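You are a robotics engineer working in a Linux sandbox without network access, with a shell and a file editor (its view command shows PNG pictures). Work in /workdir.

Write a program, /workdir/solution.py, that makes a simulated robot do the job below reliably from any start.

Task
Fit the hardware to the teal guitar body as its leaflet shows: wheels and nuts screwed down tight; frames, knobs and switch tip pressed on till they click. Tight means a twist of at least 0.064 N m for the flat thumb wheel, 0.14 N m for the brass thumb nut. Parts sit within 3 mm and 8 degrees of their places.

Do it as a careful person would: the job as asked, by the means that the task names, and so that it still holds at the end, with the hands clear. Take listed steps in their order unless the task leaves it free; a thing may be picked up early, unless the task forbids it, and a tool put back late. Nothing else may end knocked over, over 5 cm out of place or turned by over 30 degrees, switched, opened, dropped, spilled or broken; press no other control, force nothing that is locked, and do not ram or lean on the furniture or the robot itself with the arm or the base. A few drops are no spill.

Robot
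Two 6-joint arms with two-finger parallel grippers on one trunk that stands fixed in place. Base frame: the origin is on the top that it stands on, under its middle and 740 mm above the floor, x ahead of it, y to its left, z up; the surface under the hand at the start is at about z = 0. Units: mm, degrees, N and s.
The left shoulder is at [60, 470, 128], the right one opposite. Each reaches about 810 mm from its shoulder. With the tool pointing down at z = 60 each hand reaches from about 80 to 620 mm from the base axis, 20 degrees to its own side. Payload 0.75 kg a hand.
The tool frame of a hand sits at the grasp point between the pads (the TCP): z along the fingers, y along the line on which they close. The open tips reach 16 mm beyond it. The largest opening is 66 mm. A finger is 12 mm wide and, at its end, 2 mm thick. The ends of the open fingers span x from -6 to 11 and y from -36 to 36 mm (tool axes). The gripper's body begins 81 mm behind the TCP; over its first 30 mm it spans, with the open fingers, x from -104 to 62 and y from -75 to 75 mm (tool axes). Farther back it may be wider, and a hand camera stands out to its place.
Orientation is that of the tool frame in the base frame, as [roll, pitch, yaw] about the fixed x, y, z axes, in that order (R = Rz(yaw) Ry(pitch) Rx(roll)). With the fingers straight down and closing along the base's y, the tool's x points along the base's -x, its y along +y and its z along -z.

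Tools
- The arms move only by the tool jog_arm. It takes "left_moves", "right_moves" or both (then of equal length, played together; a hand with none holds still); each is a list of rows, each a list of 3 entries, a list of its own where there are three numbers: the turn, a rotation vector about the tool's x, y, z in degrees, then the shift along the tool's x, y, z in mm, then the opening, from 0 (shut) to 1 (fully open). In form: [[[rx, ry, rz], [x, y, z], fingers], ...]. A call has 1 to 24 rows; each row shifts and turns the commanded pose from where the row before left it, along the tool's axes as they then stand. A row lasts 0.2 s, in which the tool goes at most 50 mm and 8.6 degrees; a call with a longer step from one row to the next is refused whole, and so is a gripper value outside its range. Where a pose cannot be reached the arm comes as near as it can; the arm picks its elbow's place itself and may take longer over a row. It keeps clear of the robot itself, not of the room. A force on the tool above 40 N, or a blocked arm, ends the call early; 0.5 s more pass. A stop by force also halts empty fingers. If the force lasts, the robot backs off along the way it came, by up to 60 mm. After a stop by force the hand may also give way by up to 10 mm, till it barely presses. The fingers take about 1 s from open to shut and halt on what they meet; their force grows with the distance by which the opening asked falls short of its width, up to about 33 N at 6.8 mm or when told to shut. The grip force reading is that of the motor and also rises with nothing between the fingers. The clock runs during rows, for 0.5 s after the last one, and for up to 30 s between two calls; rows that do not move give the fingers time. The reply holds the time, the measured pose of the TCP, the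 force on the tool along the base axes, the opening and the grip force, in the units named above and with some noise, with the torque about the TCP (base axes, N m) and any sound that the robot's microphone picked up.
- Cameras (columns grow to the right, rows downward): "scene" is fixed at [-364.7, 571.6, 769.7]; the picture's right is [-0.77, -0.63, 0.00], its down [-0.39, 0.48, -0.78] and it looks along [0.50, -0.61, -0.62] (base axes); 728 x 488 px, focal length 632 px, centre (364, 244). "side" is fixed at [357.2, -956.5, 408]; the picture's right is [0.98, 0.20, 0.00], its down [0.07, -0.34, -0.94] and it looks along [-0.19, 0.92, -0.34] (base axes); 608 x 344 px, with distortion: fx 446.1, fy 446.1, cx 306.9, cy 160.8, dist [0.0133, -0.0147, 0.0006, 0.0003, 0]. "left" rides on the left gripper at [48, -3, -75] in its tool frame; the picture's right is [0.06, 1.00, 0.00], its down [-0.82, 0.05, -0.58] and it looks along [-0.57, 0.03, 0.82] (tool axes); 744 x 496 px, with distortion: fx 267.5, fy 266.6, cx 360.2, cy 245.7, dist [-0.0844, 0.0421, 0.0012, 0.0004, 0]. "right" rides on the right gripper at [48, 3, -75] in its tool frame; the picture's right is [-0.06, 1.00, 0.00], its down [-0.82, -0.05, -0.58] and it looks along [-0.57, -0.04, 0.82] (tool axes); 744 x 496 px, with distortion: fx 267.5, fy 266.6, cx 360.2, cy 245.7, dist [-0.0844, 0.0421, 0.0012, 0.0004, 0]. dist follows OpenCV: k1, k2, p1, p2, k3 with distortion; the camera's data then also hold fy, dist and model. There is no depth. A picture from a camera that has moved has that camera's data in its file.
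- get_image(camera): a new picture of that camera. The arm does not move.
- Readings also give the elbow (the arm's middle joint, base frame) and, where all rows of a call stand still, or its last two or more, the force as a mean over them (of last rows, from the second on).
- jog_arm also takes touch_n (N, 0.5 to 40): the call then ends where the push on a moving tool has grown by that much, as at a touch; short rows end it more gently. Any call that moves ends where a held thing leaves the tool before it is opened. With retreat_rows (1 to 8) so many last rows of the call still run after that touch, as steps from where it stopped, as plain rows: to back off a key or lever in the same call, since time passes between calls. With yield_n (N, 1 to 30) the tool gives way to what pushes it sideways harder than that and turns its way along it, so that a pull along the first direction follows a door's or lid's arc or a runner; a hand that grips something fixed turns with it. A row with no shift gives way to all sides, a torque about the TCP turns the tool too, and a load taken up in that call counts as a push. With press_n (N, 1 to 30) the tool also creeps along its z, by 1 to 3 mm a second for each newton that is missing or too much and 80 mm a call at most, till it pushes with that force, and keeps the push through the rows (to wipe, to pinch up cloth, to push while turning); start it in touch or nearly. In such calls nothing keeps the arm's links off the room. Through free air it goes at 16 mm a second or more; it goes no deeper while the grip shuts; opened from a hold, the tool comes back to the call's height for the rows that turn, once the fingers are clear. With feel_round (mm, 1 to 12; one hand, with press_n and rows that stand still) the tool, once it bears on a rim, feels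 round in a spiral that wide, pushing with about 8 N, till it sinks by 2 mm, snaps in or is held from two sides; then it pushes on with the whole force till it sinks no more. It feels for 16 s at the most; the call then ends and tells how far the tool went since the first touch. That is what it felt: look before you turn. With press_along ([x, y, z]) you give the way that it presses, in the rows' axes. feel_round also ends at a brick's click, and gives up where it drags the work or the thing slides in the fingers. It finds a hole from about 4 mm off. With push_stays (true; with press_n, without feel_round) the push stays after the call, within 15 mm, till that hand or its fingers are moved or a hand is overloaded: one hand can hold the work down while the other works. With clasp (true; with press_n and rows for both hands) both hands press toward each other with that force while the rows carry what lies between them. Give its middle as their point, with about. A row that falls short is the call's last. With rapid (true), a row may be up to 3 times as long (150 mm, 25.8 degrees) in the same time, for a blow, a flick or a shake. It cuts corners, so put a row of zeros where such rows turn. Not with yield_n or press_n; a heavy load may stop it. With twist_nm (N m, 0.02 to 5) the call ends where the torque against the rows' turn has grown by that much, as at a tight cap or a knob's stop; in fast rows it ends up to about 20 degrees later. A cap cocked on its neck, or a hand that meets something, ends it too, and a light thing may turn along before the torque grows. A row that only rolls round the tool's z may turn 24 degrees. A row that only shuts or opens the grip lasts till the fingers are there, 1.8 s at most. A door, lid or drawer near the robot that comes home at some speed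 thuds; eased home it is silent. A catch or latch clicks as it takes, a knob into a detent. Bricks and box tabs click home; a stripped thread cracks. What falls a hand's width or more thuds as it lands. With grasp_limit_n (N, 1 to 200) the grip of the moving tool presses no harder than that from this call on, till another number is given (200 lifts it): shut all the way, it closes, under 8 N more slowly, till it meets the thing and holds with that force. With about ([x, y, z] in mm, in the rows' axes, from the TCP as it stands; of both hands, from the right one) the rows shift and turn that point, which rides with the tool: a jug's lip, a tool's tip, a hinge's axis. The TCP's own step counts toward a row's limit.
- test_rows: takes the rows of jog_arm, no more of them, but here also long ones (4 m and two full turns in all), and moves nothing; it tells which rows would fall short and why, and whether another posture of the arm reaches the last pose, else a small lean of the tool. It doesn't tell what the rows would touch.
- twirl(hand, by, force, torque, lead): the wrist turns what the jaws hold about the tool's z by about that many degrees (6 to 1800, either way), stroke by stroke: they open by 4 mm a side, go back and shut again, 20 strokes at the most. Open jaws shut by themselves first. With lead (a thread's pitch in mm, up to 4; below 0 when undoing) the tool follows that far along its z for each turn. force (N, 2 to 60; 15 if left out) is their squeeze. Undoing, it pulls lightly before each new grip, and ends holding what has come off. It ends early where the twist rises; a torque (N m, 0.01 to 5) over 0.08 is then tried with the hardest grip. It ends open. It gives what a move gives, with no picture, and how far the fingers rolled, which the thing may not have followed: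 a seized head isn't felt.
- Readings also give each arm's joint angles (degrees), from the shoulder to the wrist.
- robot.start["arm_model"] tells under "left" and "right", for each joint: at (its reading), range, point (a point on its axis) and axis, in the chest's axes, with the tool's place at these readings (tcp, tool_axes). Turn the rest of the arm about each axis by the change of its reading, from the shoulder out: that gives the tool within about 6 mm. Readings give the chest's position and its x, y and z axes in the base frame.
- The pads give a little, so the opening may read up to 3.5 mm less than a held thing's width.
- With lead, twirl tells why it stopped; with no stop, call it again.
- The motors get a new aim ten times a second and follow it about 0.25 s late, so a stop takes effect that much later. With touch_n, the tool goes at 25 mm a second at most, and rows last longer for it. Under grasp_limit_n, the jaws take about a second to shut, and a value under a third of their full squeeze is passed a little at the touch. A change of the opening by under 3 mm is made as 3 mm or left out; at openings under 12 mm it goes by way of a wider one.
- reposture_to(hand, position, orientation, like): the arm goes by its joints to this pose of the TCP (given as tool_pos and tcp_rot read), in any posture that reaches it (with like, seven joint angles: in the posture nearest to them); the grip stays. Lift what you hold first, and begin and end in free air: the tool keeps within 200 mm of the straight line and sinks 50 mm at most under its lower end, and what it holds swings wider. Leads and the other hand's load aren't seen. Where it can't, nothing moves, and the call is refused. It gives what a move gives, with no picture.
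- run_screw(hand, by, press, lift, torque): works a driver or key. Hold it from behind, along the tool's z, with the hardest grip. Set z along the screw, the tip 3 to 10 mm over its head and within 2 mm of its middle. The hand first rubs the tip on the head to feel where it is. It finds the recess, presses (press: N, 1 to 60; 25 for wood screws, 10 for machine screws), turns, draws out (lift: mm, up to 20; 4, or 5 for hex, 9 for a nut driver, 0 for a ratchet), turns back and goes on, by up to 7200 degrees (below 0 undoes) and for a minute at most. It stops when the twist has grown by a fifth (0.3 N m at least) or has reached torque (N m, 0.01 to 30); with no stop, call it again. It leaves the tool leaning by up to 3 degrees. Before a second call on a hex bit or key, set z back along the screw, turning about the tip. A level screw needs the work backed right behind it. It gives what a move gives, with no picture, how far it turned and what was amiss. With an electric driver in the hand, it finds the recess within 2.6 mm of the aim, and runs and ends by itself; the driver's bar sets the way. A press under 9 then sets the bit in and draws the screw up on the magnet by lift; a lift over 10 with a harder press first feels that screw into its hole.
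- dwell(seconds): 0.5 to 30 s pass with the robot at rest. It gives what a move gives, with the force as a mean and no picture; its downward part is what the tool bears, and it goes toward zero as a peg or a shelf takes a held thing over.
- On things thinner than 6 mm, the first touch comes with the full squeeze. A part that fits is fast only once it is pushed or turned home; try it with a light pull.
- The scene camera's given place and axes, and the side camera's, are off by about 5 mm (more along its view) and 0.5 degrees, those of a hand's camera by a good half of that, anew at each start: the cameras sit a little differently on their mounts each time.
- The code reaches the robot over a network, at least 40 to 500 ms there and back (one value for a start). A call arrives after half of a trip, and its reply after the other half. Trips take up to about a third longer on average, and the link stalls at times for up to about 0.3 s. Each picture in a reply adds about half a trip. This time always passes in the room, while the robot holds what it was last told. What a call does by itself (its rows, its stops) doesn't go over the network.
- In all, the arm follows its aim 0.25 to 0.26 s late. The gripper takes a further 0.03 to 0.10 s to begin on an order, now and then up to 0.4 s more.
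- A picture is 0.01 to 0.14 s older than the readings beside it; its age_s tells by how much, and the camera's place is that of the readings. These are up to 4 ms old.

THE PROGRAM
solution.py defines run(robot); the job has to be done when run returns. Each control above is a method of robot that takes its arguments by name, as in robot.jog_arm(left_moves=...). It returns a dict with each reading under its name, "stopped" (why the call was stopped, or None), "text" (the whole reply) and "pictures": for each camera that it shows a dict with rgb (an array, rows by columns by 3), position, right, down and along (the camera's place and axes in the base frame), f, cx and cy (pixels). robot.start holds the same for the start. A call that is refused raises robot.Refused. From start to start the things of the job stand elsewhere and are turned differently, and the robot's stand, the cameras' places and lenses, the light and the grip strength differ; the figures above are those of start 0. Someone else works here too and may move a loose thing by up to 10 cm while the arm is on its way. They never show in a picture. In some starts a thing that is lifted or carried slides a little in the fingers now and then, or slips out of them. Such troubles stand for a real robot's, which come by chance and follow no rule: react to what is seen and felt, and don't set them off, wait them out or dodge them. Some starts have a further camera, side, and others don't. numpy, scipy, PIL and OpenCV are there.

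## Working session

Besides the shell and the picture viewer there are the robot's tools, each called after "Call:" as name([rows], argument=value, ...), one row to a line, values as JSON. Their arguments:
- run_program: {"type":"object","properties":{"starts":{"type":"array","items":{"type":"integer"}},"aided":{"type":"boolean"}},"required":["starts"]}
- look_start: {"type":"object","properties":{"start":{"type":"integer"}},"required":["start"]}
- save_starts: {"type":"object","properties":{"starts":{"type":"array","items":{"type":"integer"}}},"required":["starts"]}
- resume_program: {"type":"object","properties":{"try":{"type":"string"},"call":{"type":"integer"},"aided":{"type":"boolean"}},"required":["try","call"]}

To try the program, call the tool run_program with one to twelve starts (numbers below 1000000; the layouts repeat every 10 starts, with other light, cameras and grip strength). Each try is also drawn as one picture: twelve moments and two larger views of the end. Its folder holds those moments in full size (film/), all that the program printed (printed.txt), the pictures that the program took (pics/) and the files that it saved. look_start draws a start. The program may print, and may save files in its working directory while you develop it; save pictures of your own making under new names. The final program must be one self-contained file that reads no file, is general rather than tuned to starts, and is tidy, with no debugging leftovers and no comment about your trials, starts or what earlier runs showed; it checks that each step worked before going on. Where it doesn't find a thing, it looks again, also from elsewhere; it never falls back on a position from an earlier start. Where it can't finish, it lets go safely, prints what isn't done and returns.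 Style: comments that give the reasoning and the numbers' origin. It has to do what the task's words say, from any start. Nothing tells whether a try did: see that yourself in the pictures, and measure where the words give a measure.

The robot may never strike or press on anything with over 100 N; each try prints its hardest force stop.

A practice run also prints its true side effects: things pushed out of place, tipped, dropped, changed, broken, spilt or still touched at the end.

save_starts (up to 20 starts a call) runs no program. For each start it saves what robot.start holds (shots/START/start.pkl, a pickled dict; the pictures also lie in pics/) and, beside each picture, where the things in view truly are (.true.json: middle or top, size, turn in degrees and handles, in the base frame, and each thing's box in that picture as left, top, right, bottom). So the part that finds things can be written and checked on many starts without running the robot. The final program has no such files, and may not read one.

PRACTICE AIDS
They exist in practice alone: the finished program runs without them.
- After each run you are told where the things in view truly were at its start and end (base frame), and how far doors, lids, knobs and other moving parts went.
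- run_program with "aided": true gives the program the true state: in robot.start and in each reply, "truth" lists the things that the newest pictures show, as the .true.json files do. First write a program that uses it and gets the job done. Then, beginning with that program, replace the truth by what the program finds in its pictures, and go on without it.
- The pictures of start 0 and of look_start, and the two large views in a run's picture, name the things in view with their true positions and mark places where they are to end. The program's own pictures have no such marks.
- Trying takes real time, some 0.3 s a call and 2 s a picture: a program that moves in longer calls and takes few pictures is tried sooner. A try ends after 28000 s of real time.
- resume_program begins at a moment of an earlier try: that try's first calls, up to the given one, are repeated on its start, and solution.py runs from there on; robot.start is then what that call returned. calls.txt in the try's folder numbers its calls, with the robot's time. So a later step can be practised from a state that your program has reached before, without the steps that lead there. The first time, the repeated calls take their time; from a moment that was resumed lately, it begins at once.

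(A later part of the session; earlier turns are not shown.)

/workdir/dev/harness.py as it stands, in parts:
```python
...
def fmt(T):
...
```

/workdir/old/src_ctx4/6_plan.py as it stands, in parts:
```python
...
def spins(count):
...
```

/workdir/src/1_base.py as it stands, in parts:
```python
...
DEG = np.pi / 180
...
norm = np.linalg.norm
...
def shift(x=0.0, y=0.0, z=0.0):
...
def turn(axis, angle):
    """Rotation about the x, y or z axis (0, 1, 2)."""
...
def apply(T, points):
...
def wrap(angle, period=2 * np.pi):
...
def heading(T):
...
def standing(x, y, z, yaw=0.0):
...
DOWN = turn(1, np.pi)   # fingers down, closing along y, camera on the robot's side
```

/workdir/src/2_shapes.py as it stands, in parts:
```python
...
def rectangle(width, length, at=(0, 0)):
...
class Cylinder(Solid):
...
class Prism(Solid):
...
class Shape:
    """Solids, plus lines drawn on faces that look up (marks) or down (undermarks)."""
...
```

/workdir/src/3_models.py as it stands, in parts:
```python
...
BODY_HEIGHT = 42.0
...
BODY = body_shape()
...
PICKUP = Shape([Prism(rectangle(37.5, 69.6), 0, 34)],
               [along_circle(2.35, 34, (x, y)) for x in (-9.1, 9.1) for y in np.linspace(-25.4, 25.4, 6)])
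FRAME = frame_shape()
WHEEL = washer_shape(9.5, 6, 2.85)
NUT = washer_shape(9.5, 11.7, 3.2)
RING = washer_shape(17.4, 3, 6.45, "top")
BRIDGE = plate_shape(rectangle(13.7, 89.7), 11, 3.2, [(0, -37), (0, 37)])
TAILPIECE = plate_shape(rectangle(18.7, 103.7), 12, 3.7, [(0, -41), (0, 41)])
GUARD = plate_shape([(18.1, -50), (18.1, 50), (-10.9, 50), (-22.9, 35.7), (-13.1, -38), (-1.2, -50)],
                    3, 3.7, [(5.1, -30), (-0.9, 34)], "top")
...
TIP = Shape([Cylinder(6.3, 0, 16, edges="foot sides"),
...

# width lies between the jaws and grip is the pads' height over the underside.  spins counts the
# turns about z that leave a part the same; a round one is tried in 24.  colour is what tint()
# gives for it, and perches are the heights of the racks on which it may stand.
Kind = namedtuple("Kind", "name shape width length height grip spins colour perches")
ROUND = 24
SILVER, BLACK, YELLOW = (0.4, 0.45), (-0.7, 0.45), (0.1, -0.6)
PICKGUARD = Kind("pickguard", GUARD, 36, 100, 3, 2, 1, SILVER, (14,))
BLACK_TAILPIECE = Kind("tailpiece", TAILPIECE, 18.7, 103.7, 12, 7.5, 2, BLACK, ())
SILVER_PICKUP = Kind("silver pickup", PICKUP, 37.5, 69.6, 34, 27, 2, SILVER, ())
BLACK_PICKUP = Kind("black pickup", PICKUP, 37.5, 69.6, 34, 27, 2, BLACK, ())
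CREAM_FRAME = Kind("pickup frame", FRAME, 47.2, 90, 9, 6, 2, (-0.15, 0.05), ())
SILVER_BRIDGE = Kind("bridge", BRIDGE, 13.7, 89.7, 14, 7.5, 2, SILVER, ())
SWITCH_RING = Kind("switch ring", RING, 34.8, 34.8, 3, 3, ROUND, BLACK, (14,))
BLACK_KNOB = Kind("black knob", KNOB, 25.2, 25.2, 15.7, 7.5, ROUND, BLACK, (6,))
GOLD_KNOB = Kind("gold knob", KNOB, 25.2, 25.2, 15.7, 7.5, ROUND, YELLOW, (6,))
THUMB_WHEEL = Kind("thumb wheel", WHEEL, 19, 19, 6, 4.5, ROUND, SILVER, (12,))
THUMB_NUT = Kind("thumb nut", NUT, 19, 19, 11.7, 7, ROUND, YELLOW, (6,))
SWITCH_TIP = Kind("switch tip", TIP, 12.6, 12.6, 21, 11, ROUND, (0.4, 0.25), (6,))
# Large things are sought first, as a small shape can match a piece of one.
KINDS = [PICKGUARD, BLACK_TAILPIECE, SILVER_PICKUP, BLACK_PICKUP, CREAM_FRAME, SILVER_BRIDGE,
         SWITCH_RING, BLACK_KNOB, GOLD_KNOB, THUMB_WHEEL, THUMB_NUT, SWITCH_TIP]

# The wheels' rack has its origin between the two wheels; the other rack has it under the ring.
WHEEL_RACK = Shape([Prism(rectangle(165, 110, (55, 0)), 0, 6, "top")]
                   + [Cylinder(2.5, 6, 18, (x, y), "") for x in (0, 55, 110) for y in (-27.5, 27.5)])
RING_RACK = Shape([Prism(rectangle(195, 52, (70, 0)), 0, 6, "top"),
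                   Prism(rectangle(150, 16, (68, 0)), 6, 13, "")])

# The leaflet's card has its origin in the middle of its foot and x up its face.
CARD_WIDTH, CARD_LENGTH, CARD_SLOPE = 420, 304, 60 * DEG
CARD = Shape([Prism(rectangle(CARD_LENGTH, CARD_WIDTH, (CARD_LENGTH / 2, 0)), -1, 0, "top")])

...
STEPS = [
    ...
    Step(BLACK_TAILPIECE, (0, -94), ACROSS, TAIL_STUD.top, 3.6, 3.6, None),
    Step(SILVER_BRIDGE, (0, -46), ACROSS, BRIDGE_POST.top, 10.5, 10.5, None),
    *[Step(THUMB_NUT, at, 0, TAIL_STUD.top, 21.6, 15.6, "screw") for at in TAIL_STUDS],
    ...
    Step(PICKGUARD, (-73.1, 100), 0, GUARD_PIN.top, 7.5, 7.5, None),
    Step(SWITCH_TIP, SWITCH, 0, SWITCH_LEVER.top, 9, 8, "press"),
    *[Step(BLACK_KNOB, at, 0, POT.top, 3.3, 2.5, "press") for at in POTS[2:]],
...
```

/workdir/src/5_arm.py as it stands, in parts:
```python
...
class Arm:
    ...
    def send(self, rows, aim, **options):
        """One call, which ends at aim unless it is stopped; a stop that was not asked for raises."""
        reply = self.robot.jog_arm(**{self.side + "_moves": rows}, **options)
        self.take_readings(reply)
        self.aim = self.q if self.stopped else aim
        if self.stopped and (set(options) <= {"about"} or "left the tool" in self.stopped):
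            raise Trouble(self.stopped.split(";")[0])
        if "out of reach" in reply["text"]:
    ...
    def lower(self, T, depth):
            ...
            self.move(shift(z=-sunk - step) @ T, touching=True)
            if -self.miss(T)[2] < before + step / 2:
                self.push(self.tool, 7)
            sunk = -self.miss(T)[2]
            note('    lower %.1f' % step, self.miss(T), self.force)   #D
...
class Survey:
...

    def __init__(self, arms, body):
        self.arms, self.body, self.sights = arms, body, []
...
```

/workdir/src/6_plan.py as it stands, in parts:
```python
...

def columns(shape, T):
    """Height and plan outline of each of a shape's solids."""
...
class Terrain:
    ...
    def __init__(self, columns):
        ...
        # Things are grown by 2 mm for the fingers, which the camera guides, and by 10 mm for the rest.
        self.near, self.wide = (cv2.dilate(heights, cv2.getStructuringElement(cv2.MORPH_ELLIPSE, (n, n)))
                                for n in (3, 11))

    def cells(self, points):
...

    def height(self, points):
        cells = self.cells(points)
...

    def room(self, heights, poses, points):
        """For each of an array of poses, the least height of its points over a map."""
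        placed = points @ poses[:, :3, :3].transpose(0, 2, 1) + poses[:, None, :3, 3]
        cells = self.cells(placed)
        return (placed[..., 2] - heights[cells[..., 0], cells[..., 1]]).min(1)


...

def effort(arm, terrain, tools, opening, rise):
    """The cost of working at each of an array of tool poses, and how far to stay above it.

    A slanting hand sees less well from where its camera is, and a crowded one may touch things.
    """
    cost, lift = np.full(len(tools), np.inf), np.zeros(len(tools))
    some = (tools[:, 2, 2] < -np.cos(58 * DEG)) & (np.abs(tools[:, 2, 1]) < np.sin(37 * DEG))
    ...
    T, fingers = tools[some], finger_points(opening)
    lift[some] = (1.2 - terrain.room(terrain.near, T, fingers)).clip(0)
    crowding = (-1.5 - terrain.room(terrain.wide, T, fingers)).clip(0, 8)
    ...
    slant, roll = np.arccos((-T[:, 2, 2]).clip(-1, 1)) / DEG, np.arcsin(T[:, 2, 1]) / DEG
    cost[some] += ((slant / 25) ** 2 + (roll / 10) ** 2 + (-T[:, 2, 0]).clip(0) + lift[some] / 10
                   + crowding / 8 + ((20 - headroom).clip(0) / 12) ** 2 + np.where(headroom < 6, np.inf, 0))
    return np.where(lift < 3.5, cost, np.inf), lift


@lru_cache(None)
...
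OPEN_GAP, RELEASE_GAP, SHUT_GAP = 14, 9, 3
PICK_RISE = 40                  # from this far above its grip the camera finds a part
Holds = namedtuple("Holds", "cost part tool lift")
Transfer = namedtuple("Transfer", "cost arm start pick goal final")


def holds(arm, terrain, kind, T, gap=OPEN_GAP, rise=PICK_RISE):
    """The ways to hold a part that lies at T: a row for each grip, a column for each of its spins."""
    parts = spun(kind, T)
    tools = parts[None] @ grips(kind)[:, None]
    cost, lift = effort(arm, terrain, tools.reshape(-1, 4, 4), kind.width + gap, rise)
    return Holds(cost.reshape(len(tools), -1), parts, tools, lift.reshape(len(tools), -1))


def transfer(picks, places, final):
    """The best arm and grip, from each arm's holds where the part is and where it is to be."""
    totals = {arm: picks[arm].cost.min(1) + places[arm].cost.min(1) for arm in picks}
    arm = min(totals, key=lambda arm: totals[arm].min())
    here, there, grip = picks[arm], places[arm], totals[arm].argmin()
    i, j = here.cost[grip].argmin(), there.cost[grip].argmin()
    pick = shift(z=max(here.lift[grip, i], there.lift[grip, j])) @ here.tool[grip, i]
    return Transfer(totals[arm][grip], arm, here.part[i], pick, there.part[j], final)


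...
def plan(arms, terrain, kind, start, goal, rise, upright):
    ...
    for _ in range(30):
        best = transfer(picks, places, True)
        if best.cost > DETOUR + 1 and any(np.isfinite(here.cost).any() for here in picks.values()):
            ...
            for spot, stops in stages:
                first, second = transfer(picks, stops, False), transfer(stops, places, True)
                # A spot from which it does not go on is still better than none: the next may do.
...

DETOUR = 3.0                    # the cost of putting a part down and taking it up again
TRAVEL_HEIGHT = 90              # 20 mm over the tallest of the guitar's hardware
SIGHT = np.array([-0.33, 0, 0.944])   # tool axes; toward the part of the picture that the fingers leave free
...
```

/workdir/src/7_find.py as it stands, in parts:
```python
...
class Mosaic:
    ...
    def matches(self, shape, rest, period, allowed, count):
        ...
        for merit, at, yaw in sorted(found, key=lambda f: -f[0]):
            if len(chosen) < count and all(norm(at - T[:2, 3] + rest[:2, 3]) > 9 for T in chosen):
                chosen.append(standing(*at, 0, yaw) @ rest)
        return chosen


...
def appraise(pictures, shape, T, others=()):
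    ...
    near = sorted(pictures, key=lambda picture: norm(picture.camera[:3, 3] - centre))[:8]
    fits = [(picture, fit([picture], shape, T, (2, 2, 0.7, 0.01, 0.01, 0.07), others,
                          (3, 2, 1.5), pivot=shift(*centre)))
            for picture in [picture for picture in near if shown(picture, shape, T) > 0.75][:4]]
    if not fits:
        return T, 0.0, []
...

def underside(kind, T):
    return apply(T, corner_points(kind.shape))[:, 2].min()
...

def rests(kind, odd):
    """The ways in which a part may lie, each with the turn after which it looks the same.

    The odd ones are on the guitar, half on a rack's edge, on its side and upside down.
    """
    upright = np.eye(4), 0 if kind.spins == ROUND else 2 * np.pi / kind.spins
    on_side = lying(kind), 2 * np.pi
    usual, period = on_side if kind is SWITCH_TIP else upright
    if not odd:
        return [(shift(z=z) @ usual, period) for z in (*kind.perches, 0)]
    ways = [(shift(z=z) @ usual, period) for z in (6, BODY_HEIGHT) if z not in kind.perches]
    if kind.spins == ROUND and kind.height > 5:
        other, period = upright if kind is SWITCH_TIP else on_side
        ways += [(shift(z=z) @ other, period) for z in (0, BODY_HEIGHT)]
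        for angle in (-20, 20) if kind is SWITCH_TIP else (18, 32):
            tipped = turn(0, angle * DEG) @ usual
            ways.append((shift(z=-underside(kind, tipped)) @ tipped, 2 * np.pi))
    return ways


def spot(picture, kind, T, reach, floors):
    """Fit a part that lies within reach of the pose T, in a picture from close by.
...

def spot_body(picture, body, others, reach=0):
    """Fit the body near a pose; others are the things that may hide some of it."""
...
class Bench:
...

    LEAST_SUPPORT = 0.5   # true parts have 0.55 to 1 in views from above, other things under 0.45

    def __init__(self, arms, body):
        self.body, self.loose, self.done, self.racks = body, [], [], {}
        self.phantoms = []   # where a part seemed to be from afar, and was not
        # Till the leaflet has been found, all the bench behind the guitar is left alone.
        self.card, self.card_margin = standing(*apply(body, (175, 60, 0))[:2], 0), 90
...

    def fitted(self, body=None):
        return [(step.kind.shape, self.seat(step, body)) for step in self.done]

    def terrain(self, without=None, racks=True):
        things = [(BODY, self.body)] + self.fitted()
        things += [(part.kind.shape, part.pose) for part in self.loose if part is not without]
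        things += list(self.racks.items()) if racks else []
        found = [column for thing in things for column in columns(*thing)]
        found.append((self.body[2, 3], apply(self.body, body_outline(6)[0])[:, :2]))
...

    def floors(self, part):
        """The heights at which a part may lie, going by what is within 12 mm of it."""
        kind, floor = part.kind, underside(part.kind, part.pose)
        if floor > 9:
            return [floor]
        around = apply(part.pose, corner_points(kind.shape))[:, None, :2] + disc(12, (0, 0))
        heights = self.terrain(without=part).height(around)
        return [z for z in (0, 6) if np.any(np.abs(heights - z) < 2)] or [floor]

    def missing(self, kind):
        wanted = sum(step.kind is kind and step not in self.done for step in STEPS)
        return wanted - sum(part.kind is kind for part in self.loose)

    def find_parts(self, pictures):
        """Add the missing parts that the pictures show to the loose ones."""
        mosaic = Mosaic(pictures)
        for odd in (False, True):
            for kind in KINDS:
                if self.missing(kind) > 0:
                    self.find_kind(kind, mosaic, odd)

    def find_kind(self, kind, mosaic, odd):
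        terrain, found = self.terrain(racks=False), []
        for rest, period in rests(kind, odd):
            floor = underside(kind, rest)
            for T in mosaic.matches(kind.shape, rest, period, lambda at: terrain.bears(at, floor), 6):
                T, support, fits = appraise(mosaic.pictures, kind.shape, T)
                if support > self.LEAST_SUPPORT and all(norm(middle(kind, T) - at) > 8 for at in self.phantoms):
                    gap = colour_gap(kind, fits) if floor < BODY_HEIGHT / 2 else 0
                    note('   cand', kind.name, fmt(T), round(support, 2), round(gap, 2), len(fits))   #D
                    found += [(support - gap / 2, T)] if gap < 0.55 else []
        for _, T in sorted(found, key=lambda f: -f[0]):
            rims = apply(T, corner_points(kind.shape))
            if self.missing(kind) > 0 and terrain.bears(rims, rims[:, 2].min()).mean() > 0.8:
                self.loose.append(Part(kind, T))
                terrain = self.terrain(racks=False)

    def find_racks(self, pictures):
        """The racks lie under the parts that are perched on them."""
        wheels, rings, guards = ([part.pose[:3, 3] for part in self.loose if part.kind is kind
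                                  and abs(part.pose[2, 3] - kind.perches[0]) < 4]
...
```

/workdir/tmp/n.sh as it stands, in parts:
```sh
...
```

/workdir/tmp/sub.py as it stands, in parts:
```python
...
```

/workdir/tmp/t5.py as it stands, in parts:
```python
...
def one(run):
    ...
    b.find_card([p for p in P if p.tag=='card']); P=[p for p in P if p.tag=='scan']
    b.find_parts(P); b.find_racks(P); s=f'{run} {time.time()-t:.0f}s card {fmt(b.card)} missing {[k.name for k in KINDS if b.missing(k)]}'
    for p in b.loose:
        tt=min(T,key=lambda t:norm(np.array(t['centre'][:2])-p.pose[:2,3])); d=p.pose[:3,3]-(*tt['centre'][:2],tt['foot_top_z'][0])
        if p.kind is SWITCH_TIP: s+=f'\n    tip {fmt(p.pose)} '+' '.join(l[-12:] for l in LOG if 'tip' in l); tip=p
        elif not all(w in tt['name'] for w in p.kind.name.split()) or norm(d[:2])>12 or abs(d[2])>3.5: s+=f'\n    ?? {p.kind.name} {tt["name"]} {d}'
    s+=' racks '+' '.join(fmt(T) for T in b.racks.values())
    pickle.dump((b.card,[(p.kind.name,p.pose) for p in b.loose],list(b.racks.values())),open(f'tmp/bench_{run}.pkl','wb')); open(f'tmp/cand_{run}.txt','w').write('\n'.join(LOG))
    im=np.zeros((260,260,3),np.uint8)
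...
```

View /workdir/tmp/a.png

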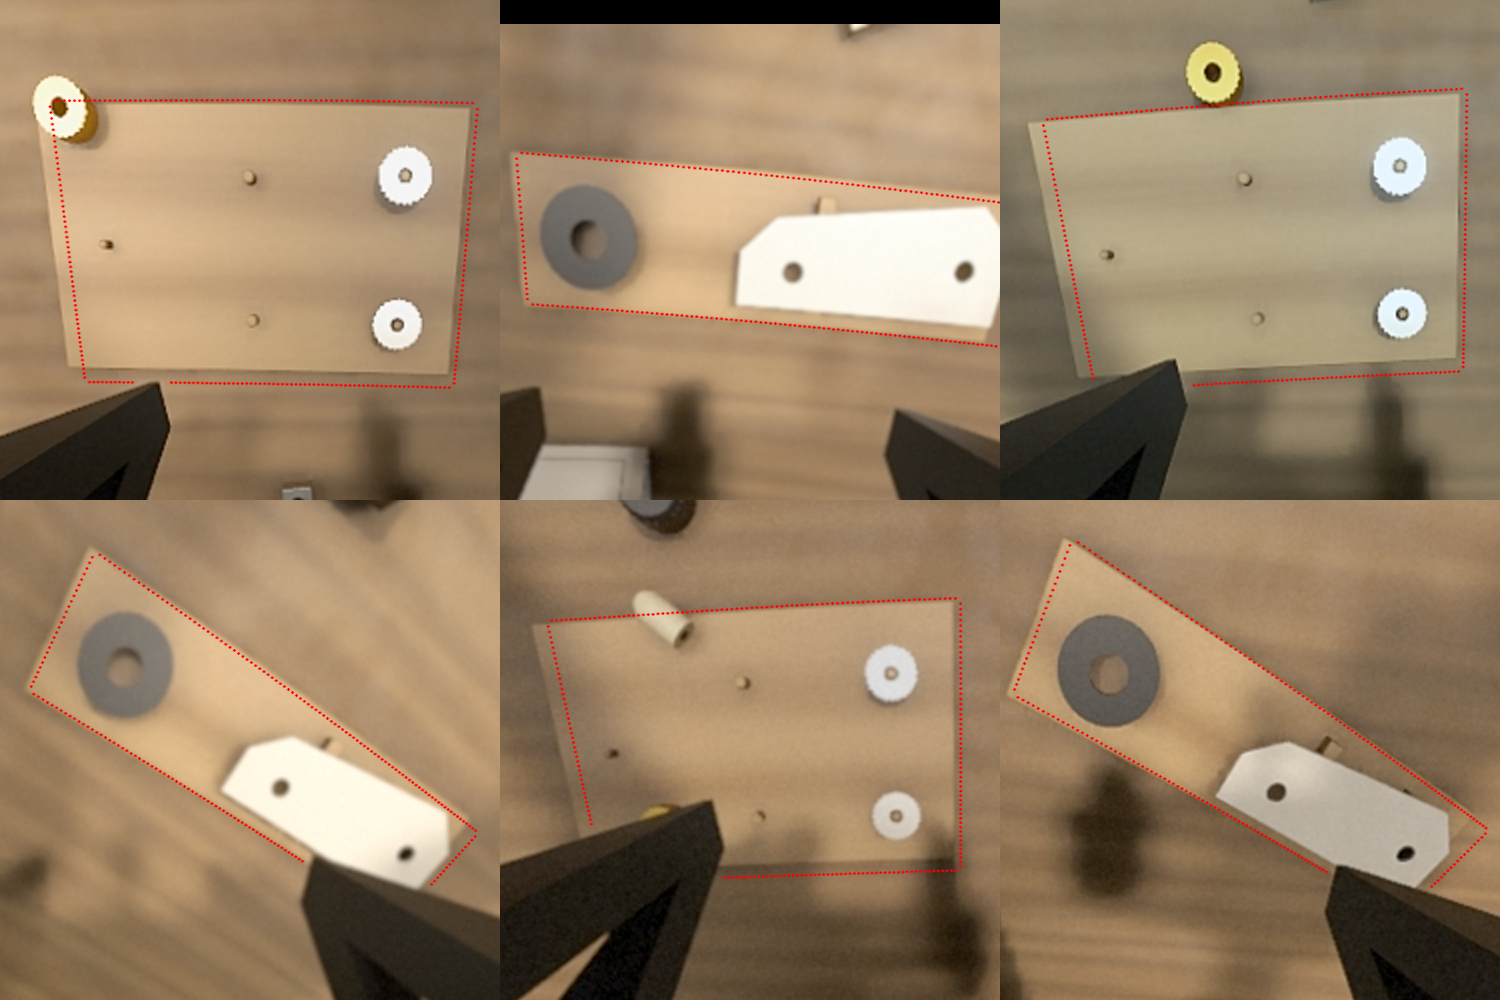

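```bash
cd /workdir && for r in 020_start2 020_start4; do tmp/n.sh $r 120 | awk '/=====/{k=$3" "$4$5} /inspect/{$1="";$2="";print k,$0}' | sed 's/T\[.*z / z/' ; done; tmp/n.sh 020_start2 200 | awk '/===== 12 /,/===== 14 /' | grep -v "  *body"
```

```text
0 silverpickup   (0.49 -1.98 -2.30|-2.10 0.39 0.28) 0.96 272  z[24, 58]
1 blackpickup   (0.54 -0.28 -0.43|-2.05 -0.54 0.47) 0.85 272  z[24, 58]
2 pickupframe   (-0.35 0.23 0.09|-0.07 -0.17 0.30) 0.92 159  z[42, 51]
3 pickupframe   (-0.00 -0.29 -0.20|-0.83 0.08 -0.80) 1 129  z[42, 51]
4 thumbwheel   (-0.13 0.16 0.58|-0.38 -0.03 -0.00) 0.87 69  z[46, 52]
5 thumbwheel   (-0.13 0.05 0.59|-0.15 0.72 -0.00) 0.8 70  z[46, 52]
6 tailpiece0   (-0.17 0.26 1.09|2.12 -0.27 -0.25) 0.86 154  z[45, 57]
7 bridge0   (-0.10 0.54 -2.05|-0.52 0.13 -0.10) 0.85 128  z[52, 66]
8 thumbnut   (-0.21 -0.29 0.60|0.44 -0.46 -0.00) 0.96 57  z[57, 69]
9 thumbnut   (0.14 -0.11 0.68|-0.19 -0.19 0.00) 0.91 57  z[57, 69]
10 switchring   (-1.43 0.50 1.46|-1.15 -0.85 -0.00) 0.77 73  z[42, 45]
11 pickguard0   (0.56 0.28 0.34|0.30 -0.32 -0.15) 0.96 154  z[49, 52]
12 switchtip   (0.20 1.02 -0.74|0.74 -1.45 -0.00) 0.93 43
13 blackknob   (-0.04 0.14 -0.93|-1.09 0.06 -0.00) 0.73 118  z[44, 60]
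14 blackknob   (-0.48 -0.21 0.05|0.57 -0.35 0.00) 0.84 110  z[44, 60]
15 goldknob   (0.06 -0.19 1.77|0.14 -0.16 0.00) 0.86 118  z[44, 60]
16 goldknob   (-0.21 -0.31 1.58|0.59 0.63 0.00) 0.89 115  z[44, 60]
0 silverpickup   (0.64 -0.50 0.24|-1.69 -0.32 0.01) 0.9 272  z[24, 58]
1 blackpickup   (0.20 -0.24 -0.37|-1.38 0.01 0.88) 0.89 272  z[24, 58]
2 pickupframe   (-0.41 -0.09 -0.24|-1.06 0.24 -0.08) 0.85 169  z[42, 51]
4 thumbwheel   (-0.09 0.14 0.85|-0.63 0.32 -0.00) 0.68 69  z[46, 52]
5 thumbwheel   (-0.04 0.17 1.27|-0.88 0.22 -0.00) 0.75 69  z[46, 52]
6 tailpiece0   (-0.08 0.79 1.16|1.68 0.43 0.38) 0.85 146  z[45, 57]
7 bridge0   (-0.47 -0.31 -2.33|-1.04 -0.02 -0.29) 0.82 127  z[52, 66]
8 thumbnut   (-0.00 -0.21 0.93|0.87 -0.67 -0.00) 0.98 56  z[57, 69]
10 switchring   (0.07 -0.32 1.05|-0.18 0.36 0.00) 0.7 73  z[42, 45]
11 pickguard0   (-0.04 0.35 -0.51|-0.13 -0.65 -0.56) 0.95 154  z[49, 52]
13 blackknob   (0.04 0.03 -1.13|-1.56 -0.26 0.00) 0.65 117  z[44, 60]
14 blackknob   (0.20 0.20 0.04|-0.00 -0.79 -0.00) 0.68 110  z[44, 60]
15 goldknob   (0.03 0.29 1.19|0.11 0.05 -0.00) 0.85 109  z[44, 60]
16 goldknob   (-0.35 0.47 -0.55|-0.63 -0.52 0.00) 0.95 92  z[44, 60]
[727] ===== 12 switch tip 0
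[728] plan switch tip right 8.4 (229 -275.8 6.3|90 -0 74.2) tool (248.7 -281.4 15.1|0 35 -15.8) True
[731] spot (-0.77 0.62 19.31|0.02 -173.99 0.32) z -0.6 0.81 54
[732] plan switch tip right 11.4 (247.8 -280.3 5.7|-89.8 -0 68.2) tool (240.4 -277.3 17.9|0 0.2 -21.8) (264.8 -350.9 6.3|90 0 30)
[734] spot (0.83 -0.57 -0.78|-0.09 -0.40 -0.00) z -1.2 0.95 43
[736] spot (-0.02 -0.60 -0.46|-0.10 -0.63 -0.00) z -1.8 0.93 43
[739] at grip [-0.25 -0.49 -0.03]
[740] shut 11.5 [-0.23 -0.97 -0.82]
[742] in hand (-0.23 0.06 -0.48|0.01 0.90 -0.03) 0.87 23 w 11.5
[745] in hand (0.03 -0.03 0.03|-0.01 0.35 -0.00) 0.82 22 w 11.5
[749] lower 2.5 [-1.99 0.54 3.71] [-1. -0.2 2. ]
[750] lower 2.5 [-0.97 1.09 1.44] [ 0.7 -0.5 2.5]
[751] lower 2.5 [ 0.02 1.01 -0.35] [0.2 0.6 2.2]
[753] lower 2.5 [-0.59 0.49 -1.14] [2.17 0.37 3.06]
[753] put down (264.8 -350.9 6.3|90 0 30) sunk 1.1
[757] plan switch tip right 8.4 (264.2 -350.4 5.2|90 0 30) tool (274.4 -368.1 15|-0 35 -60) True
[760] spot (2.28 0.15 -2.59|-0.08 -1.04 -0.00) z -1.3 0.75 40
[762] spot (0.07 0.91 0.10|0.00 0.06 0.00) z -2.2 0.74 35
[765] at grip [0.15 0.61 0.61]
[766] shut 11.2 [-1.4 0.11 0.53]
[770] in hand (-0.32 0.03 -0.27|-0.02 -0.19 0.01) 0.87 15 w 11.2
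[772] in hand (-0.33 0.05 -0.25|0.00 -0.23 -0.03) 0.9 40 w 11.2
[774] in hand (-0.33 0.07 -0.25|0.01 -0.27 -0.06) 0.95 60 w 11.2
[775] hover [-0.4 -0.28 2.7 ]
[776] lower 7 [-0.04 0.94 -2.11] [-0.1 0.1 3.2]
[778] lower 7 [-0.39 0.13 -6.93] [-0.78 2.76 8.17]
[780] < heard: snap
[780] lower 7 [ -0.05 0.09 -11.77] [-0.05 5. 7.35]
[782] lower 7 [ 0.1 -0.03 -11.88] [1.25 6.04 9.56]
[782] lowered [ -0.38 1.13 -11.88] of 9.6 
[783] push 12 [-0.1 -0.48 -0.45] [ 3.4 10.22 13.98] 11.2 ['snap']
[787] inspect (0.20 1.02 -0.74|0.74 -1.45 -0.00) 0.93 43 
[787] ===== 13 black knob 0
[789] plan black knob right 0 (545.9 -348.8 0.2|-0 -0.1 -0) tool (547.3 -351.4 19.9|0.1 -0.1 -60) True
[792] spot (-0.29 -1.15 0.33|0.13 -0.07 0.00) z 0.5 0.91 117
[794] spot (0.04 -0.11 0.30|0.21 -0.07 0.00) z 0.7 0.89 118
[797] at grip [-0.06 0.9 0.23]
[798] shut 23.8 [-0.81 0.69 -0.47]
[801] in hand (-0.48 0.14 0.65|0.11 0.25 -0.03) 0.8 76 w 23.0
[803] in hand (-0.51 0.17 0.72|0.03 0.30 -0.03) 0.83 152 w 23.0
[805] in hand (-0.59 0.15 0.85|0.01 0.29 -0.03) 0.83 228 w 23.0
[807] hover [-1.35 0.17 2.45]
[808] lower 5.8 [-0.5 0.07 -0.52] [-0.7 -0.1 8.8]
[809] lower 5.8 [-0.53 -0.25 -6.5 ] [-0.6 1.1 1.7]
[811] lower 5.8 [ 0.3 0.02 -8.3 ] [0.97 2.49 8.98]
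[813] lower 5.8 [ 0.21 -0.1 -8.29] [1.14 2.56 8.55]
[813] lowered [-0.03 -0.32 -8.29] of 8.9 T[231, -144] yaw -174 tilt 1 z [45, 62]
[814] push 12 [-0.32 -0.42 -0.11] [ 0.75 1.82 10.38] 23 []
[815] push 16 [-0.33 -0.42 -0.21] [ 1.18 2.98 14.75] 23 []
[816] < heard: snap
[816] push 20 [-0.33 0.08 -1.2 ] [ 1.96 4.38 17.59] 23 ['snap']
[820] inspect (-0.04 0.14 -0.93|-1.09 0.06 -0.00) 0.73 118 T[231, -144] yaw -174 tilt 0 z [44, 60]
[820] ===== 14 black knob 0
```

```bash
cd /workdir && cp -r src old/src_ctx5 && python3 - <<'E'
exec(open('tmp/sub.py').read())
# ---------------- models
sub('src/3_models.py',
("# width lies between the jaws","# The leaflet's card"),
'''# width lies between the jaws and grip is the pads' height over the underside.  spins counts the
# turns about z that leave a part the same; a round one is tried in 24.  colour is what tint()
# gives for it, clarity is the share of its edges that a close picture shows as a rule, and perch
# is its height over the board of its rack.
Kind = namedtuple("Kind", "name shape width length height grip spins colour clarity perch")
ROUND = 24
SILVER, BLACK, YELLOW = (0.4, 0.45), (-0.7, 0.45), (0.1, -0.6)
PICKGUARD = Kind("pickguard", GUARD, 36, 100, 3, 2, 1, SILVER, 0.95, 8)
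BLACK_TAILPIECE = Kind("tailpiece", TAILPIECE, 18.7, 103.7, 12, 7.5, 2, BLACK, 0.85, 0)
SILVER_PICKUP = Kind("silver pickup", PICKUP, 37.5, 69.6, 34, 27, 2, SILVER, 0.7, 0)
BLACK_PICKUP = Kind("black pickup", PICKUP, 37.5, 69.6, 34, 27, 2, BLACK, 0.85, 0)
CREAM_FRAME = Kind("pickup frame", FRAME, 47.2, 90, 9, 7, 2, (-0.15, 0.05), 0.8, 0)
SILVER_BRIDGE = Kind("bridge", BRIDGE, 13.7, 89.7, 14, 7.5, 2, SILVER, 0.85, 0)
SWITCH_RING = Kind("switch ring", RING, 34.8, 34.8, 3, 3, ROUND, BLACK, 0.75, 8)
BLACK_KNOB = Kind("black knob", KNOB, 25.2, 25.2, 15.7, 7.5, ROUND, BLACK, 0.72, 0)
GOLD_KNOB = Kind("gold knob", KNOB, 25.2, 25.2, 15.7, 7.5, ROUND, YELLOW, 0.72, 0)
THUMB_WHEEL = Kind("thumb wheel", WHEEL, 19, 19, 6, 4.5, ROUND, SILVER, 0.85, 6)
THUMB_NUT = Kind("thumb nut", NUT, 19, 19, 11.7, 7, ROUND, YELLOW, 0.9, 0)
SWITCH_TIP = Kind("switch tip", TIP, 12.6, 12.6, 21, 11, ROUND, (0.4, 0.25), 0.82, 0)
# Large things are sought first, as a small shape can match a piece of one.
KINDS = [PICKGUARD, BLACK_TAILPIECE, SILVER_PICKUP, BLACK_PICKUP, CREAM_FRAME, SILVER_BRIDGE,
         SWITCH_RING, BLACK_KNOB, GOLD_KNOB, THUMB_WHEEL, THUMB_NUT, SWITCH_TIP]

# A rack shows by its board.  That looks the same when turned round, so pegs are put at both ends.
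BOARD = 6
WHEEL_RACK = Shape([Prism(rectangle(168, 105), 0, BOARD, "top")]
                   + [Cylinder(2.5, BOARD, 18, (x, y), "") for x in (-59, 0, 59) for y in (-27.5, 27.5)]
                   + [Cylinder(2.5, BOARD, 18, (x, 0), "") for x in (-57, 57)])
RING_RACK = Shape([Prism(rectangle(190, 52), 0, BOARD, "top"), Prism(rectangle(150, 16), BOARD, 13, "")])

''',
'SWITCH_LEVER.top, 9, 8, "press")','SWITCH_LEVER.top, 8.3, 7.5, "press")',
'BRIDGE_POST.top, 10.5, 10.5, None','BRIDGE_POST.top, 10.3, 10.3, None')

# ---------------- arm
sub('src/5_arm.py',
'''        reply = self.robot.jog_arm(**{self.side + "_moves": rows}, **options)
''','''        try:
            reply = self.robot.jog_arm(**{self.side + "_moves": rows}, **options)
        except self.robot.Refused as refusal:
            raise Trouble(f"a move was refused ({refusal})") from None
''',
'''            if -self.miss(T)[2] < before + step / 2:
                self.push(self.tool, 7)
''','''            # Friction can swallow a push, so it is raised till the reading shows that it bears.
            for force in (7, 10, 13):
                if -self.miss(T)[2] > before + step / 2 or (force > 7 and self.force[2] > 6.5):
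                    break
                self.push(self.tool, force)
''')

# ---------------- plan
sub('src/6_plan.py',
'''        self.near, self.wide = (cv2.dilate(heights, cv2.getStructuringElement(cv2.MORPH_ELLIPSE, (n, n)))
                                for n in (3, 11))
''','''        self.heights, self.near, self.wide = heights, self.grown(heights, 2), self.grown(heights, 10)

    def grown(self, heights, radius):
        n = 2 * int(radius / self.CELL) + 1
        return cv2.dilate(heights, cv2.getStructuringElement(cv2.MORPH_ELLIPSE, (n, n)))
''',
("    def height(self, points):","    def room(self"),
'''    def at(self, heights, points):
        cells = self.cells(np.asarray(points))
        return heights[cells[..., 0], cells[..., 1]]

    def offers(self, floor):
        """A map of where there is something to lie on at this height, give or take 10 mm sideways."""
        return self.grown((np.abs(self.heights - floor) < 2.5).astype(np.uint8), 10) > 0

''',
'''        cells = self.cells(placed)
        return (placed[..., 2] - heights[cells[..., 0], cells[..., 1]]).min(1)
''','''        return (placed[..., 2] - self.at(heights, placed)).min(1)
''',
'''def effort(arm, terrain, tools, opening, rise):
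    """The cost of working at each of an array of tool poses, and how far to stay above it.

    A slanting hand sees less well from where its camera is, and a crowded one may touch things.
    """
''','''def effort(arm, terrain, kind, tools, opening, rise):
    """The cost of working at each of an array of tool poses, and how far to stay above it.

    A slanting hand sees less well from where its camera is, and a crowded one may touch things.
    The fingertips keep 2.5 mm over what a part lies on, as they sink a little on shutting and
    would bear in its stead; a thin part leaves less room for that.
    """
    clearance = min(2.5, (kind.height - 2.5) / 2.6)
''',
"lift[some] = (1.2 - terrain","lift[some] = (clearance - terrain",
'''(-T[:, 2, 0]).clip(0) + lift[some] / 10
                   + crowding / 8 + ((20 - headroom).clip(0) / 12) ** 2 + np.where(headroom < 6, np.inf, 0))
    return np.where(lift < 3.5, cost, np.inf), lift
''','''(-T[:, 2, 0]).clip(0)
                   + lift[some] / 10 + (lift[some] - MOST_LIFT).clip(0) ** 2 + crowding / 8
                   + ((20 - headroom).clip(0) / 12) ** 2 + np.where(headroom < 6, np.inf, 0))
    return cost, lift
''',
("PICK_RISE = 40 ","def transfer(picks"),
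'''PICK_RISE = 40      # from this far above its grip the camera finds a part
MOST_LIFT = 3.5     # any higher than its grip, the pads would hardly cover a part
Holds = namedtuple("Holds", "cost part tool lift")
# A part that lies at start is taken at the tool pose pick, with the jaws open to opening and a
# width of span between them.  purpose is "fit", "regrip" or "shove"; it is put down at goal.
Transfer = namedtuple("Transfer", "cost arm start pick opening span goal purpose")


def holds(arm, terrain, kind, T, gap=OPEN_GAP, rise=PICK_RISE):
    """The ways to hold a part that lies at T: a row for each grip, a column for each of its spins."""
    parts = spun(kind, T)
    tools = parts[None] @ grips(kind)[:, None]
    cost, lift = effort(arm, terrain, kind, tools.reshape(-1, 4, 4), kind.width + gap, rise)
    cost[lift > MOST_LIFT] = np.inf
    return Holds(cost.reshape(len(tools), -1), parts, tools, lift.reshape(len(tools), -1))


''',
"def transfer(picks, places, final):","def transfer(kind, picks, places, purpose):",
"here.part[i], pick, there.part[j], final)","here.part[i], pick,\n                    min(kind.width + OPEN_GAP, FULL_OPENING), kind.width, there.part[j], purpose)",
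"transfer(picks, places, True)",'transfer(kind, picks, places, "fit")',
"first, second = transfer(picks, stops, False), transfer(stops, places, True)",
'first, second = transfer(kind, picks, stops, "regrip"), transfer(kind, stops, places, "fit")',
'''DETOUR = 3.0                    # the cost of putting a part down and taking it up again
''','''def pinches(kind, T):
    """Rough grips on a part, askew or off its middle: their cost, tool poses, opening and span."""
    z = max(apply(T, (0, 0, kind.grip))[2], middle(kind, T)[2])
    pieces = [kind.shape] + [Shape([bar]) for bar in kind.shape.solids if kind is CREAM_FRAME]
    slants = np.array([turn(2, flip) @ turn(1, pitch * DEG) @ DOWN @ shift(*-PAD)
                       for flip in (0, np.pi) for pitch in range(-55, 56, 5)])
    for piece in pieces:
        centre, size, angle = cv2.minAreaRect(apply(T, corner_points(piece))[:, :2].astype(np.float32))
        for yaw, (length, span) in ((angle, size), (angle + 90, size[::-1])):
            # The pads hold up to some 40 degrees askew; a finger is 14 mm wide where it meets a part.
            for askew in np.array([0, -18, 18, -27, 27, -35, 35]) * DEG:
                opening = span / np.cos(askew) + 14 * abs(np.tan(askew)) + RELEASE_GAP
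                for along in (0, -0.25, 0.25) if length > 60 else (0,):
                    if opening <= FULL_OPENING:
                        at = standing(*centre, z, yaw * DEG) @ shift(along * length) @ turn(2, askew)
                        yield 8 * askew ** 2 + 4 * abs(along), at @ slants, opening, span


def plan_shove(arms, terrain, kind, start):
    """For a part that no proper grip fits: pinch it and draw it across the bench to a better spot."""
    options = []
    for price, tools, opening, span in pinches(kind, start):
        for arm in arms:
            cost, lift = effort(arm, terrain, kind, tools, opening, PICK_RISE)
            options += [Transfer(price + cost[i], arm, start, raised(tools[i], lift[i]), opening, span, None, "shove")
                        for i in np.nonzero(np.isfinite(cost) & (lift < MOST_LIFT))[0]]
    rims, spots = corner_points(kind.shape), []
    for step in grid((140, 20), (140, 20), (0, 1)):
        way = np.array([shift(*s * step) @ start for s in np.linspace(0.15, 1, 18)])
        if (30 < norm(step) < 150 and terrain.room(terrain.near, way, rims).min() > -3
                and terrain.room(terrain.wide, way[-1:], rims)[0] > -3):
            ease = min(holds(arm, terrain, kind, way[-1]).cost.min() for arm in arms)
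            spots.append((min(ease, 60 - step[0] / 10) + norm(step) / 50, step))
    for option in sorted(options, key=lambda option: option.cost)[:300:5]:
        for _, step in sorted(spots, key=lambda spot: spot[0]):
            way = np.array([shift(*s * step) @ option.pick for s in np.linspace(0, 1, 12)])
            cost, lift = effort(option.arm, terrain, kind, way, option.opening, PICK_RISE)
            if np.isfinite(cost).all() and lift.max() < MOST_LIFT:
                if option.arm.allows(option.pick):
                    return option._replace(goal=shift(*step) @ start)
                break
    raise Trouble("it lies where no hand can take it")


DETOUR = 3.0                    # the cost of putting a part down and taking it up again
''')

# ---------------- find
sub('src/7_find.py',
'''            if len(chosen) < count and all(norm(at - T[:2, 3] + rest[:2, 3]) > 9 for T in chosen):
                chosen.append(standing(*at, 0, yaw) @ rest)
        return chosen
''','''            # A part on its side looks much the same from either end, so both ends get a chance.
            if len(chosen) < count and all(norm(at - other) > 9 or abs(wrap(yaw - turned)) > 0.45 * period > 1.5
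                                           for other, turned in chosen):
                chosen.append((at, yaw))
        return [standing(*at, 0, yaw) @ rest for at, yaw in chosen]
''',
("    fits = [(picture, fit([picture], shape, T, (2, 2","    if not fits:"),
'''    fits = []
    for picture in [picture for picture in near if shown(picture, shape, T) > 0.75][:4]:
        # Away from the guitar, where the arms were surveyed, a picture's pose is some mm off.
        start = search([picture], shape, [T], grid((5, 1), (5, 1), (0, 1)), keep=1)[0]
        fits.append((picture, fit([picture], shape, start, (2, 2, 0.7, 0.01, 0.01, 0.07), (),
                                  (3, 2, 1.5), pivot=shift(*centre))))
''',
("def rests(kind, odd):","def spot(picture"),
'''def rests(kind, odd):
    """The ways in which a part may lie: its pose, the turn after which it looks the same, its floor.

    The odd ones are on the guitar, on its side, and half on a rack's edge.
    """
    upright = np.eye(4), 0 if kind.spins == ROUND else 2 * np.pi / kind.spins
    on_side = lying(kind), 2 * np.pi
    usual, period = on_side if kind is SWITCH_TIP else upright
    if not odd:
        return [(shift(z=z) @ usual, period, min(z, BOARD)) for z in {0, BOARD, BOARD + kind.perch}]
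    ways = [(shift(z=BODY_HEIGHT) @ usual, period, BODY_HEIGHT)]
    if kind.spins == ROUND and kind.height > 5:
        other, period = upright if kind is SWITCH_TIP else on_side
        ways += [(shift(z=z) @ other, period, z) for z in (0, BOARD, BODY_HEIGHT)]
        for angle in (-20, 20) if kind is SWITCH_TIP else (18, 32):
            tipped = turn(0, angle * DEG) @ usual
            ways.append((shift(z=-underside(kind, tipped)) @ tipped, 2 * np.pi, BOARD))
    return ways


''',
'''def spot_body(picture''','''def spot_seated(picture, step, place, others):
    """Fit a part at its place: home, or caught higher up, level or tipped."""
    kind, heights = step.kind, np.arange(0, step.entry - step.seat + 2, 3)
    home = fit([picture], kind.shape, place, (1, 1, 2, 0.04, 0.04, 0.03), others)
    if home.support > 0.9 * kind.clarity:
        return home
    tips = [np.eye(4)] + [turn(axis, angle * DEG) for axis in (0, 1) for angle in (-16, -8, 8, 16)]
    poses = [shift(z=z) @ place @ tip for z in heights for tip in tips]
    caught = max((fit([picture], kind.shape, T, (2, 2, 2, 0.1, 0.1, 0.05), others)
                  for T in search([picture], kind.shape, poses, grid((4, 1), (4, 1), (0, 1)), keep=5)),
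                 key=lambda f: f.support)
    return caught if caught.support > home.support + 0.15 else home


def spot_body(picture''',
('    LEAST_SUPPORT = 0.5','    def __init__(self, arms, body)'),'',
"        self.phantoms = []   # where a part seemed to be from afar, and was not\n",
"        self.phantoms = []   # the parts that seemed to be somewhere from afar, and were not\n",
'''    def fitted(self, body=None):
        return [(step.kind.shape, self.seat(step, body)) for step in self.done]

    def terrain(self, without=None, racks=True):
        things = [(BODY, self.body)] + self.fitted()
        things += [(part.kind.shape, part.pose) for part in self.loose if part is not without]
        things += list(self.racks.items()) if racks else []
''','''    def fitted(self, body=None, without=None):
        return [(step.kind.shape, self.seat(step, body)) for step in self.done if step is not without]

    def spare(self, kind):
        return [part for part in self.loose if part.kind is kind]

    def terrain(self, without=None, racks=True):
        things = [(BODY, self.body)] + self.fitted()
        things += [(part.kind.shape, part.pose) for part in self.loose if part is not without]
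        things += [(rack if racks else Shape(rack.solids[:1]), T) for rack, T in self.racks.items()]
''',
("    def floors(self, part):",None),
'''    def floors(self, part):
        """The heights at which a part may lie: near a rack's edge it may be on it or off it."""
        floor, terrain = underside(part.kind, part.pose), self.terrain(without=part)
        if floor > BOARD + 3:
            return [floor]
        rims = apply(part.pose, corner_points(part.kind.shape))
        return [z for z in (0, BOARD) if terrain.at(terrain.offers(z), rims).any()] or [floor]

    def missing(self, kind):
        return sum(step.kind is kind and step not in self.done for step in STEPS) - len(self.spare(kind))

    def find_parts(self, pictures):
        """Find the racks in the pictures, and add the missing parts that they show to the loose ones."""
        if not pictures:
            return
        mosaic = Mosaic(pictures)
        for rack in (WHEEL_RACK, RING_RACK):
            self.find_rack(rack, mosaic)
        for odd in (False, True):
            for kind in KINDS:
                if self.missing(kind) > 0:
                    self.find_kind(kind, mosaic, odd)

    def find_rack(self, rack, mosaic):
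        terrain = self.terrain(racks=False)
        for T in mosaic.matches(rack, np.eye(4), np.pi, lambda at: terrain.at(terrain.heights, at) < 25, 2):
            T, support, fits = appraise(mosaic.pictures, rack, T)
            note('   rack', fmt(T), round(support, 2), len(fits))   #D
            if support > 0.62 and np.median(terrain.at(terrain.near, apply(T, rack.solids[0].top[0]))) < 10:
                self.racks[rack] = standing(*T[:2, 3], 0, heading(T))
                return

    def find_kind(self, kind, mosaic, odd):
        """Seen from afar, a true part has three quarters of its clarity or more, and other things 0.6."""
        terrain, found = self.terrain(racks=False), []
        for rest, period, floor in rests(kind, odd):
            # Without its rack having been found, a part may still be on it.
            allowed = terrain.offers(0 if floor == BOARD and odd and len(self.racks) < 2 else floor)
            for T in mosaic.matches(kind.shape, rest, period, lambda at: terrain.at(allowed, at), 6):
                T, support, fits = appraise(mosaic.pictures, kind.shape, T)
                merit = support / kind.clarity - 0.2 * sum(
                    part.kind is kind and norm(middle(kind, T) - middle(kind, part.pose)) < 10 for part in self.phantoms)
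                if merit > 0.68:
                    gap = colour_gap(kind, fits) if floor < BODY_HEIGHT else 0
                    note('   cand', kind.name, fmt(T), round(merit, 2), round(gap, 2), len(fits))   #D
                    found += [(merit - gap / 2, T)] if gap < 0.55 else []
        for _, T in sorted(found, key=lambda f: -f[0]):
            rims = apply(T, corner_points(kind.shape))
            clear = terrain.at(terrain.heights, rims) < rims[:, 2].min() + BOARD + 1
            taken = any(norm(middle(kind, T) - middle(part.kind, part.pose)) < 10 for part in self.loose)
            if self.missing(kind) > 0 and clear.mean() > 0.8 and not taken:
                self.loose.append(Part(kind, T))
                terrain = self.terrain(racks=False)
''')
# middle/underside are used by the planner too
s=open('src/7_find.py').read(); i=s.index('def underside'); j=s.index('def rests'); blk=s[i:j]; open('src/7_find.py','w').write(s[:i]+s[j:])
sub('src/6_plan.py','def columns(shape, T):',blk+'def columns(shape, T):')
sub('tmp/t5.py',' b.find_racks(P);','', "+' '.join(l[-12:] for l in LOG if 'tip' in l)","+' '.join(l[-11:] for l in LOG if 'tip' in l)", "for T in b.racks.values())\n","for T in b.racks.values())+' '.join(l[-7:] for l in LOG if 'rack' in l)\n")
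E
time python3 tmp/t5.py
```

```text
multiprocessing.pool.RemoteTraceback: 
"""
Traceback (most recent call last):
  File "/workdir/tmp/t5.py", line 8, in one
    b.find_parts(P); s=f'{run} {time.time()-t:.0f}s card {fmt(b.card)} missing {[k.name for k in KINDS if b.missing(k)]}'
    ~~~~~~~~~~~~^^^
  File "src/7_find.py", line 305, in find_parts
    self.find_kind(kind, mosaic, odd)
    ~~~~~~~~~~~~~~^^^^^^^^^^^^^^^^^^^
  File "src/7_find.py", line 322, in find_kind
    for T in mosaic.matches(kind.shape, rest, period, lambda at: terrain.at(allowed, at), 6):
             ~~~~~~~~~~~~~~^^^^^^^^^^^^^^^^^^^^^^^^^^^^^^^^^^^^^^^^^^^^^^^^^^^^^^^^^^^^^^^^^
  File "src/7_find.py", line 53, in matches
    points, directions = shape.contour(apply(inv(rest), (0, 0, 1e4)), smallest=8)
                         ~~~~~~~~~~~~~^^^^^^^^^^^^^^^^^^^^^^^^^^^^^^^^^^^^^^^^^^^
  File "src/2_shapes.py", line 109, in contour
    points, directions = (np.vstack(a) for a in zip(*lines))
    ^^^^^^^^^^^^^^^^^^
ValueError: not enough values to unpack (expected 2, got 0)
"""

The above exception was the direct cause of the following exception:

Traceback (most recent call last):
  File "/workdir/tmp/t5.py", line 21, in <module>
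    R=Pool(2).map(one,SCANS); print('\n'.join(r[0] for r in R)); mont([r[1] for r in R],5)
ValueError: not enough values to unpack (expected 2, got 0)

real	2m45.793s
user	4m37.511s
sys	0m1.452s
```

```bash
cd /workdir && python3 - <<'E'
exec(open('tmp/sub.py').read())
sub('src/7_find.py',
'''        other, period = upright if kind is SWITCH_TIP else on_side
        ways += [(shift(z=z) @ other, period, z) for z in (0, BOARD, BODY_HEIGHT)]
''','''        ways += [(shift(z=z) @ lying(kind), 2 * np.pi, z) for z in (0, BOARD, BODY_HEIGHT) if kind is not SWITCH_TIP]
''',
'''    upright = np.eye(4), 0 if kind.spins == ROUND else 2 * np.pi / kind.spins
    on_side = lying(kind), 2 * np.pi
    usual, period = on_side if kind is SWITCH_TIP else upright
''','''    usual, period = np.eye(4), 0 if kind.spins == ROUND else 2 * np.pi / kind.spins
    if kind is SWITCH_TIP:
        usual, period = lying(kind), 2 * np.pi
''')
E
time python3 tmp/t5.py
```

```text
017_start0 35s card (523.2 42.8 0.0|0.0 0.0 1.9) missing ['switch tip']
    ?? thumb nut brass thumb nut [-4.16 -4.71 -5.77] racks (378.1 -363.1 0.0|0.0 0.0 86.0) (431.6 298.7 0.0|0.0 0.0 89.4) 0.87 4  0.88 4
018_start11 32s card (536.0 7.1 0.0|0.0 0.0 -0.6) missing []
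    tip (585.8 -305.5 6.2|90.0 -0.0 -177.6)  0.9 0.01 4 0.71 0.03 4 0.97 0.39 4 racks (384.6 -369.2 0.0|0.0 0.0 89.1) (450.3 309.1 0.0|0.0 0.0 90.8) 0.86 4  0.96 4
018_start2 35s card (515.6 -26.5 0.0|0.0 0.0 0.8) missing ['switch tip']
    ?? thumb wheel flat thumb wheel [ 1.76 -0.52 -5.85] racks (390.1 -366.1 0.0|0.0 0.0 90.1) (493.1 316.5 0.0|0.0 0.0 92.7) 0.85 4  0.88 4
018_start13 32s card (508.5 -62.3 0.0|0.0 0.0 0.6) missing []
    tip (318.7 -393.6 6.2|90.0 0.0 -165.1) 0.83 0.15 4 0.84 0.06 4 0.78 0.03 4 0.81 0.24 4 racks (379.6 -369.2 0.0|0.0 0.0 90.1) (440.8 290.1 0.0|0.0 0.0 87.3) 0.92 4  0.71 4
018_start4 31s card (517.5 -16.6 0.0|0.0 0.0 2.1) missing []
    tip (362.0 -411.9 12.2|90.0 0.0 -33.9) 0.79 0.12 4 0.99 0.15 4 0.71 0.08 4 0.71 0.03 4 0.88 0.02 4 0.68 0.17 4 racks (405.4 -392.7 0.0|0.0 0.0 88.8) (509.5 325.7 0.0|0.0 0.0 64.3)) 0.9 4 ) 0.8 4
018_start15 39s card (525.7 57.7 0.0|0.0 0.0 -0.4) missing ['switch tip']
    ?? thumb nut brass thumb nut [-0.99 -5.68  6.95] racks (386.4 -369.0 0.0|0.0 0.0 89.2) (437.7 288.7 0.0|0.0 0.0 91.7) 0.88 4 ) 0.9 4
018_start6 31s card (520.7 -35.8 0.0|0.0 0.0 -1.0) missing []
    tip (101.2 147.6 12.3|89.9 -0.0 -43.7) 0.88 0.15 4 0.79 0.15 4 0.78 0.02 4 0.75 0.01 4 0.69 0.11 4 0.72 0.01 4 racks (390.6 -411.1 0.0|0.0 0.0 97.4) (399.5 288.4 0.0|0.0 0.0 64.0) 0.88 3  0.92 4
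018_start17 31s card (527.2 -32.0 0.0|0.0 0.0 -1.8) missing []
    tip (156.1 -248.5 6.2|90.0 -0.0 -123.3) 0.82 0.15 4 0.88 0.03 4  0.78 0.0 4 0.75 0.15 4 0.74 0.01 4 racks (419.8 -382.3 0.0|0.0 0.0 100.3) (454.2 332.7 0.0|0.0 0.0 84.8)) 0.9 4  0.83 4
018_start8 30s card (516.0 -25.4 0.0|0.0 0.0 -0.5) missing []
    tip (512.3 -281.8 6.3|90.0 -0.0 -150.4) 0.75 0.15 4  0.73 0.4 4 0.74 0.07 4 racks (353.8 -376.8 0.0|0.0 0.0 93.0) (488.5 321.5 0.0|0.0 0.0 116.7) 0.88 4  0.92 4
018_start19 29s card (524.8 -28.1 0.0|0.0 0.0 2.2) missing []
    tip (97.8 -368.6 6.2|90.0 0.0 91.3) 0.87 0.15 4 0.87 0.18 4 0.84 0.44 4 0.77 0.02 4 racks (345.8 -394.5 0.0|0.0 0.0 86.4) (526.0 312.7 0.0|0.0 0.0 69.1) 0.93 4  0.88 4
real	3m12.516s
user	5m35.576s
sys	0m1.264s
```

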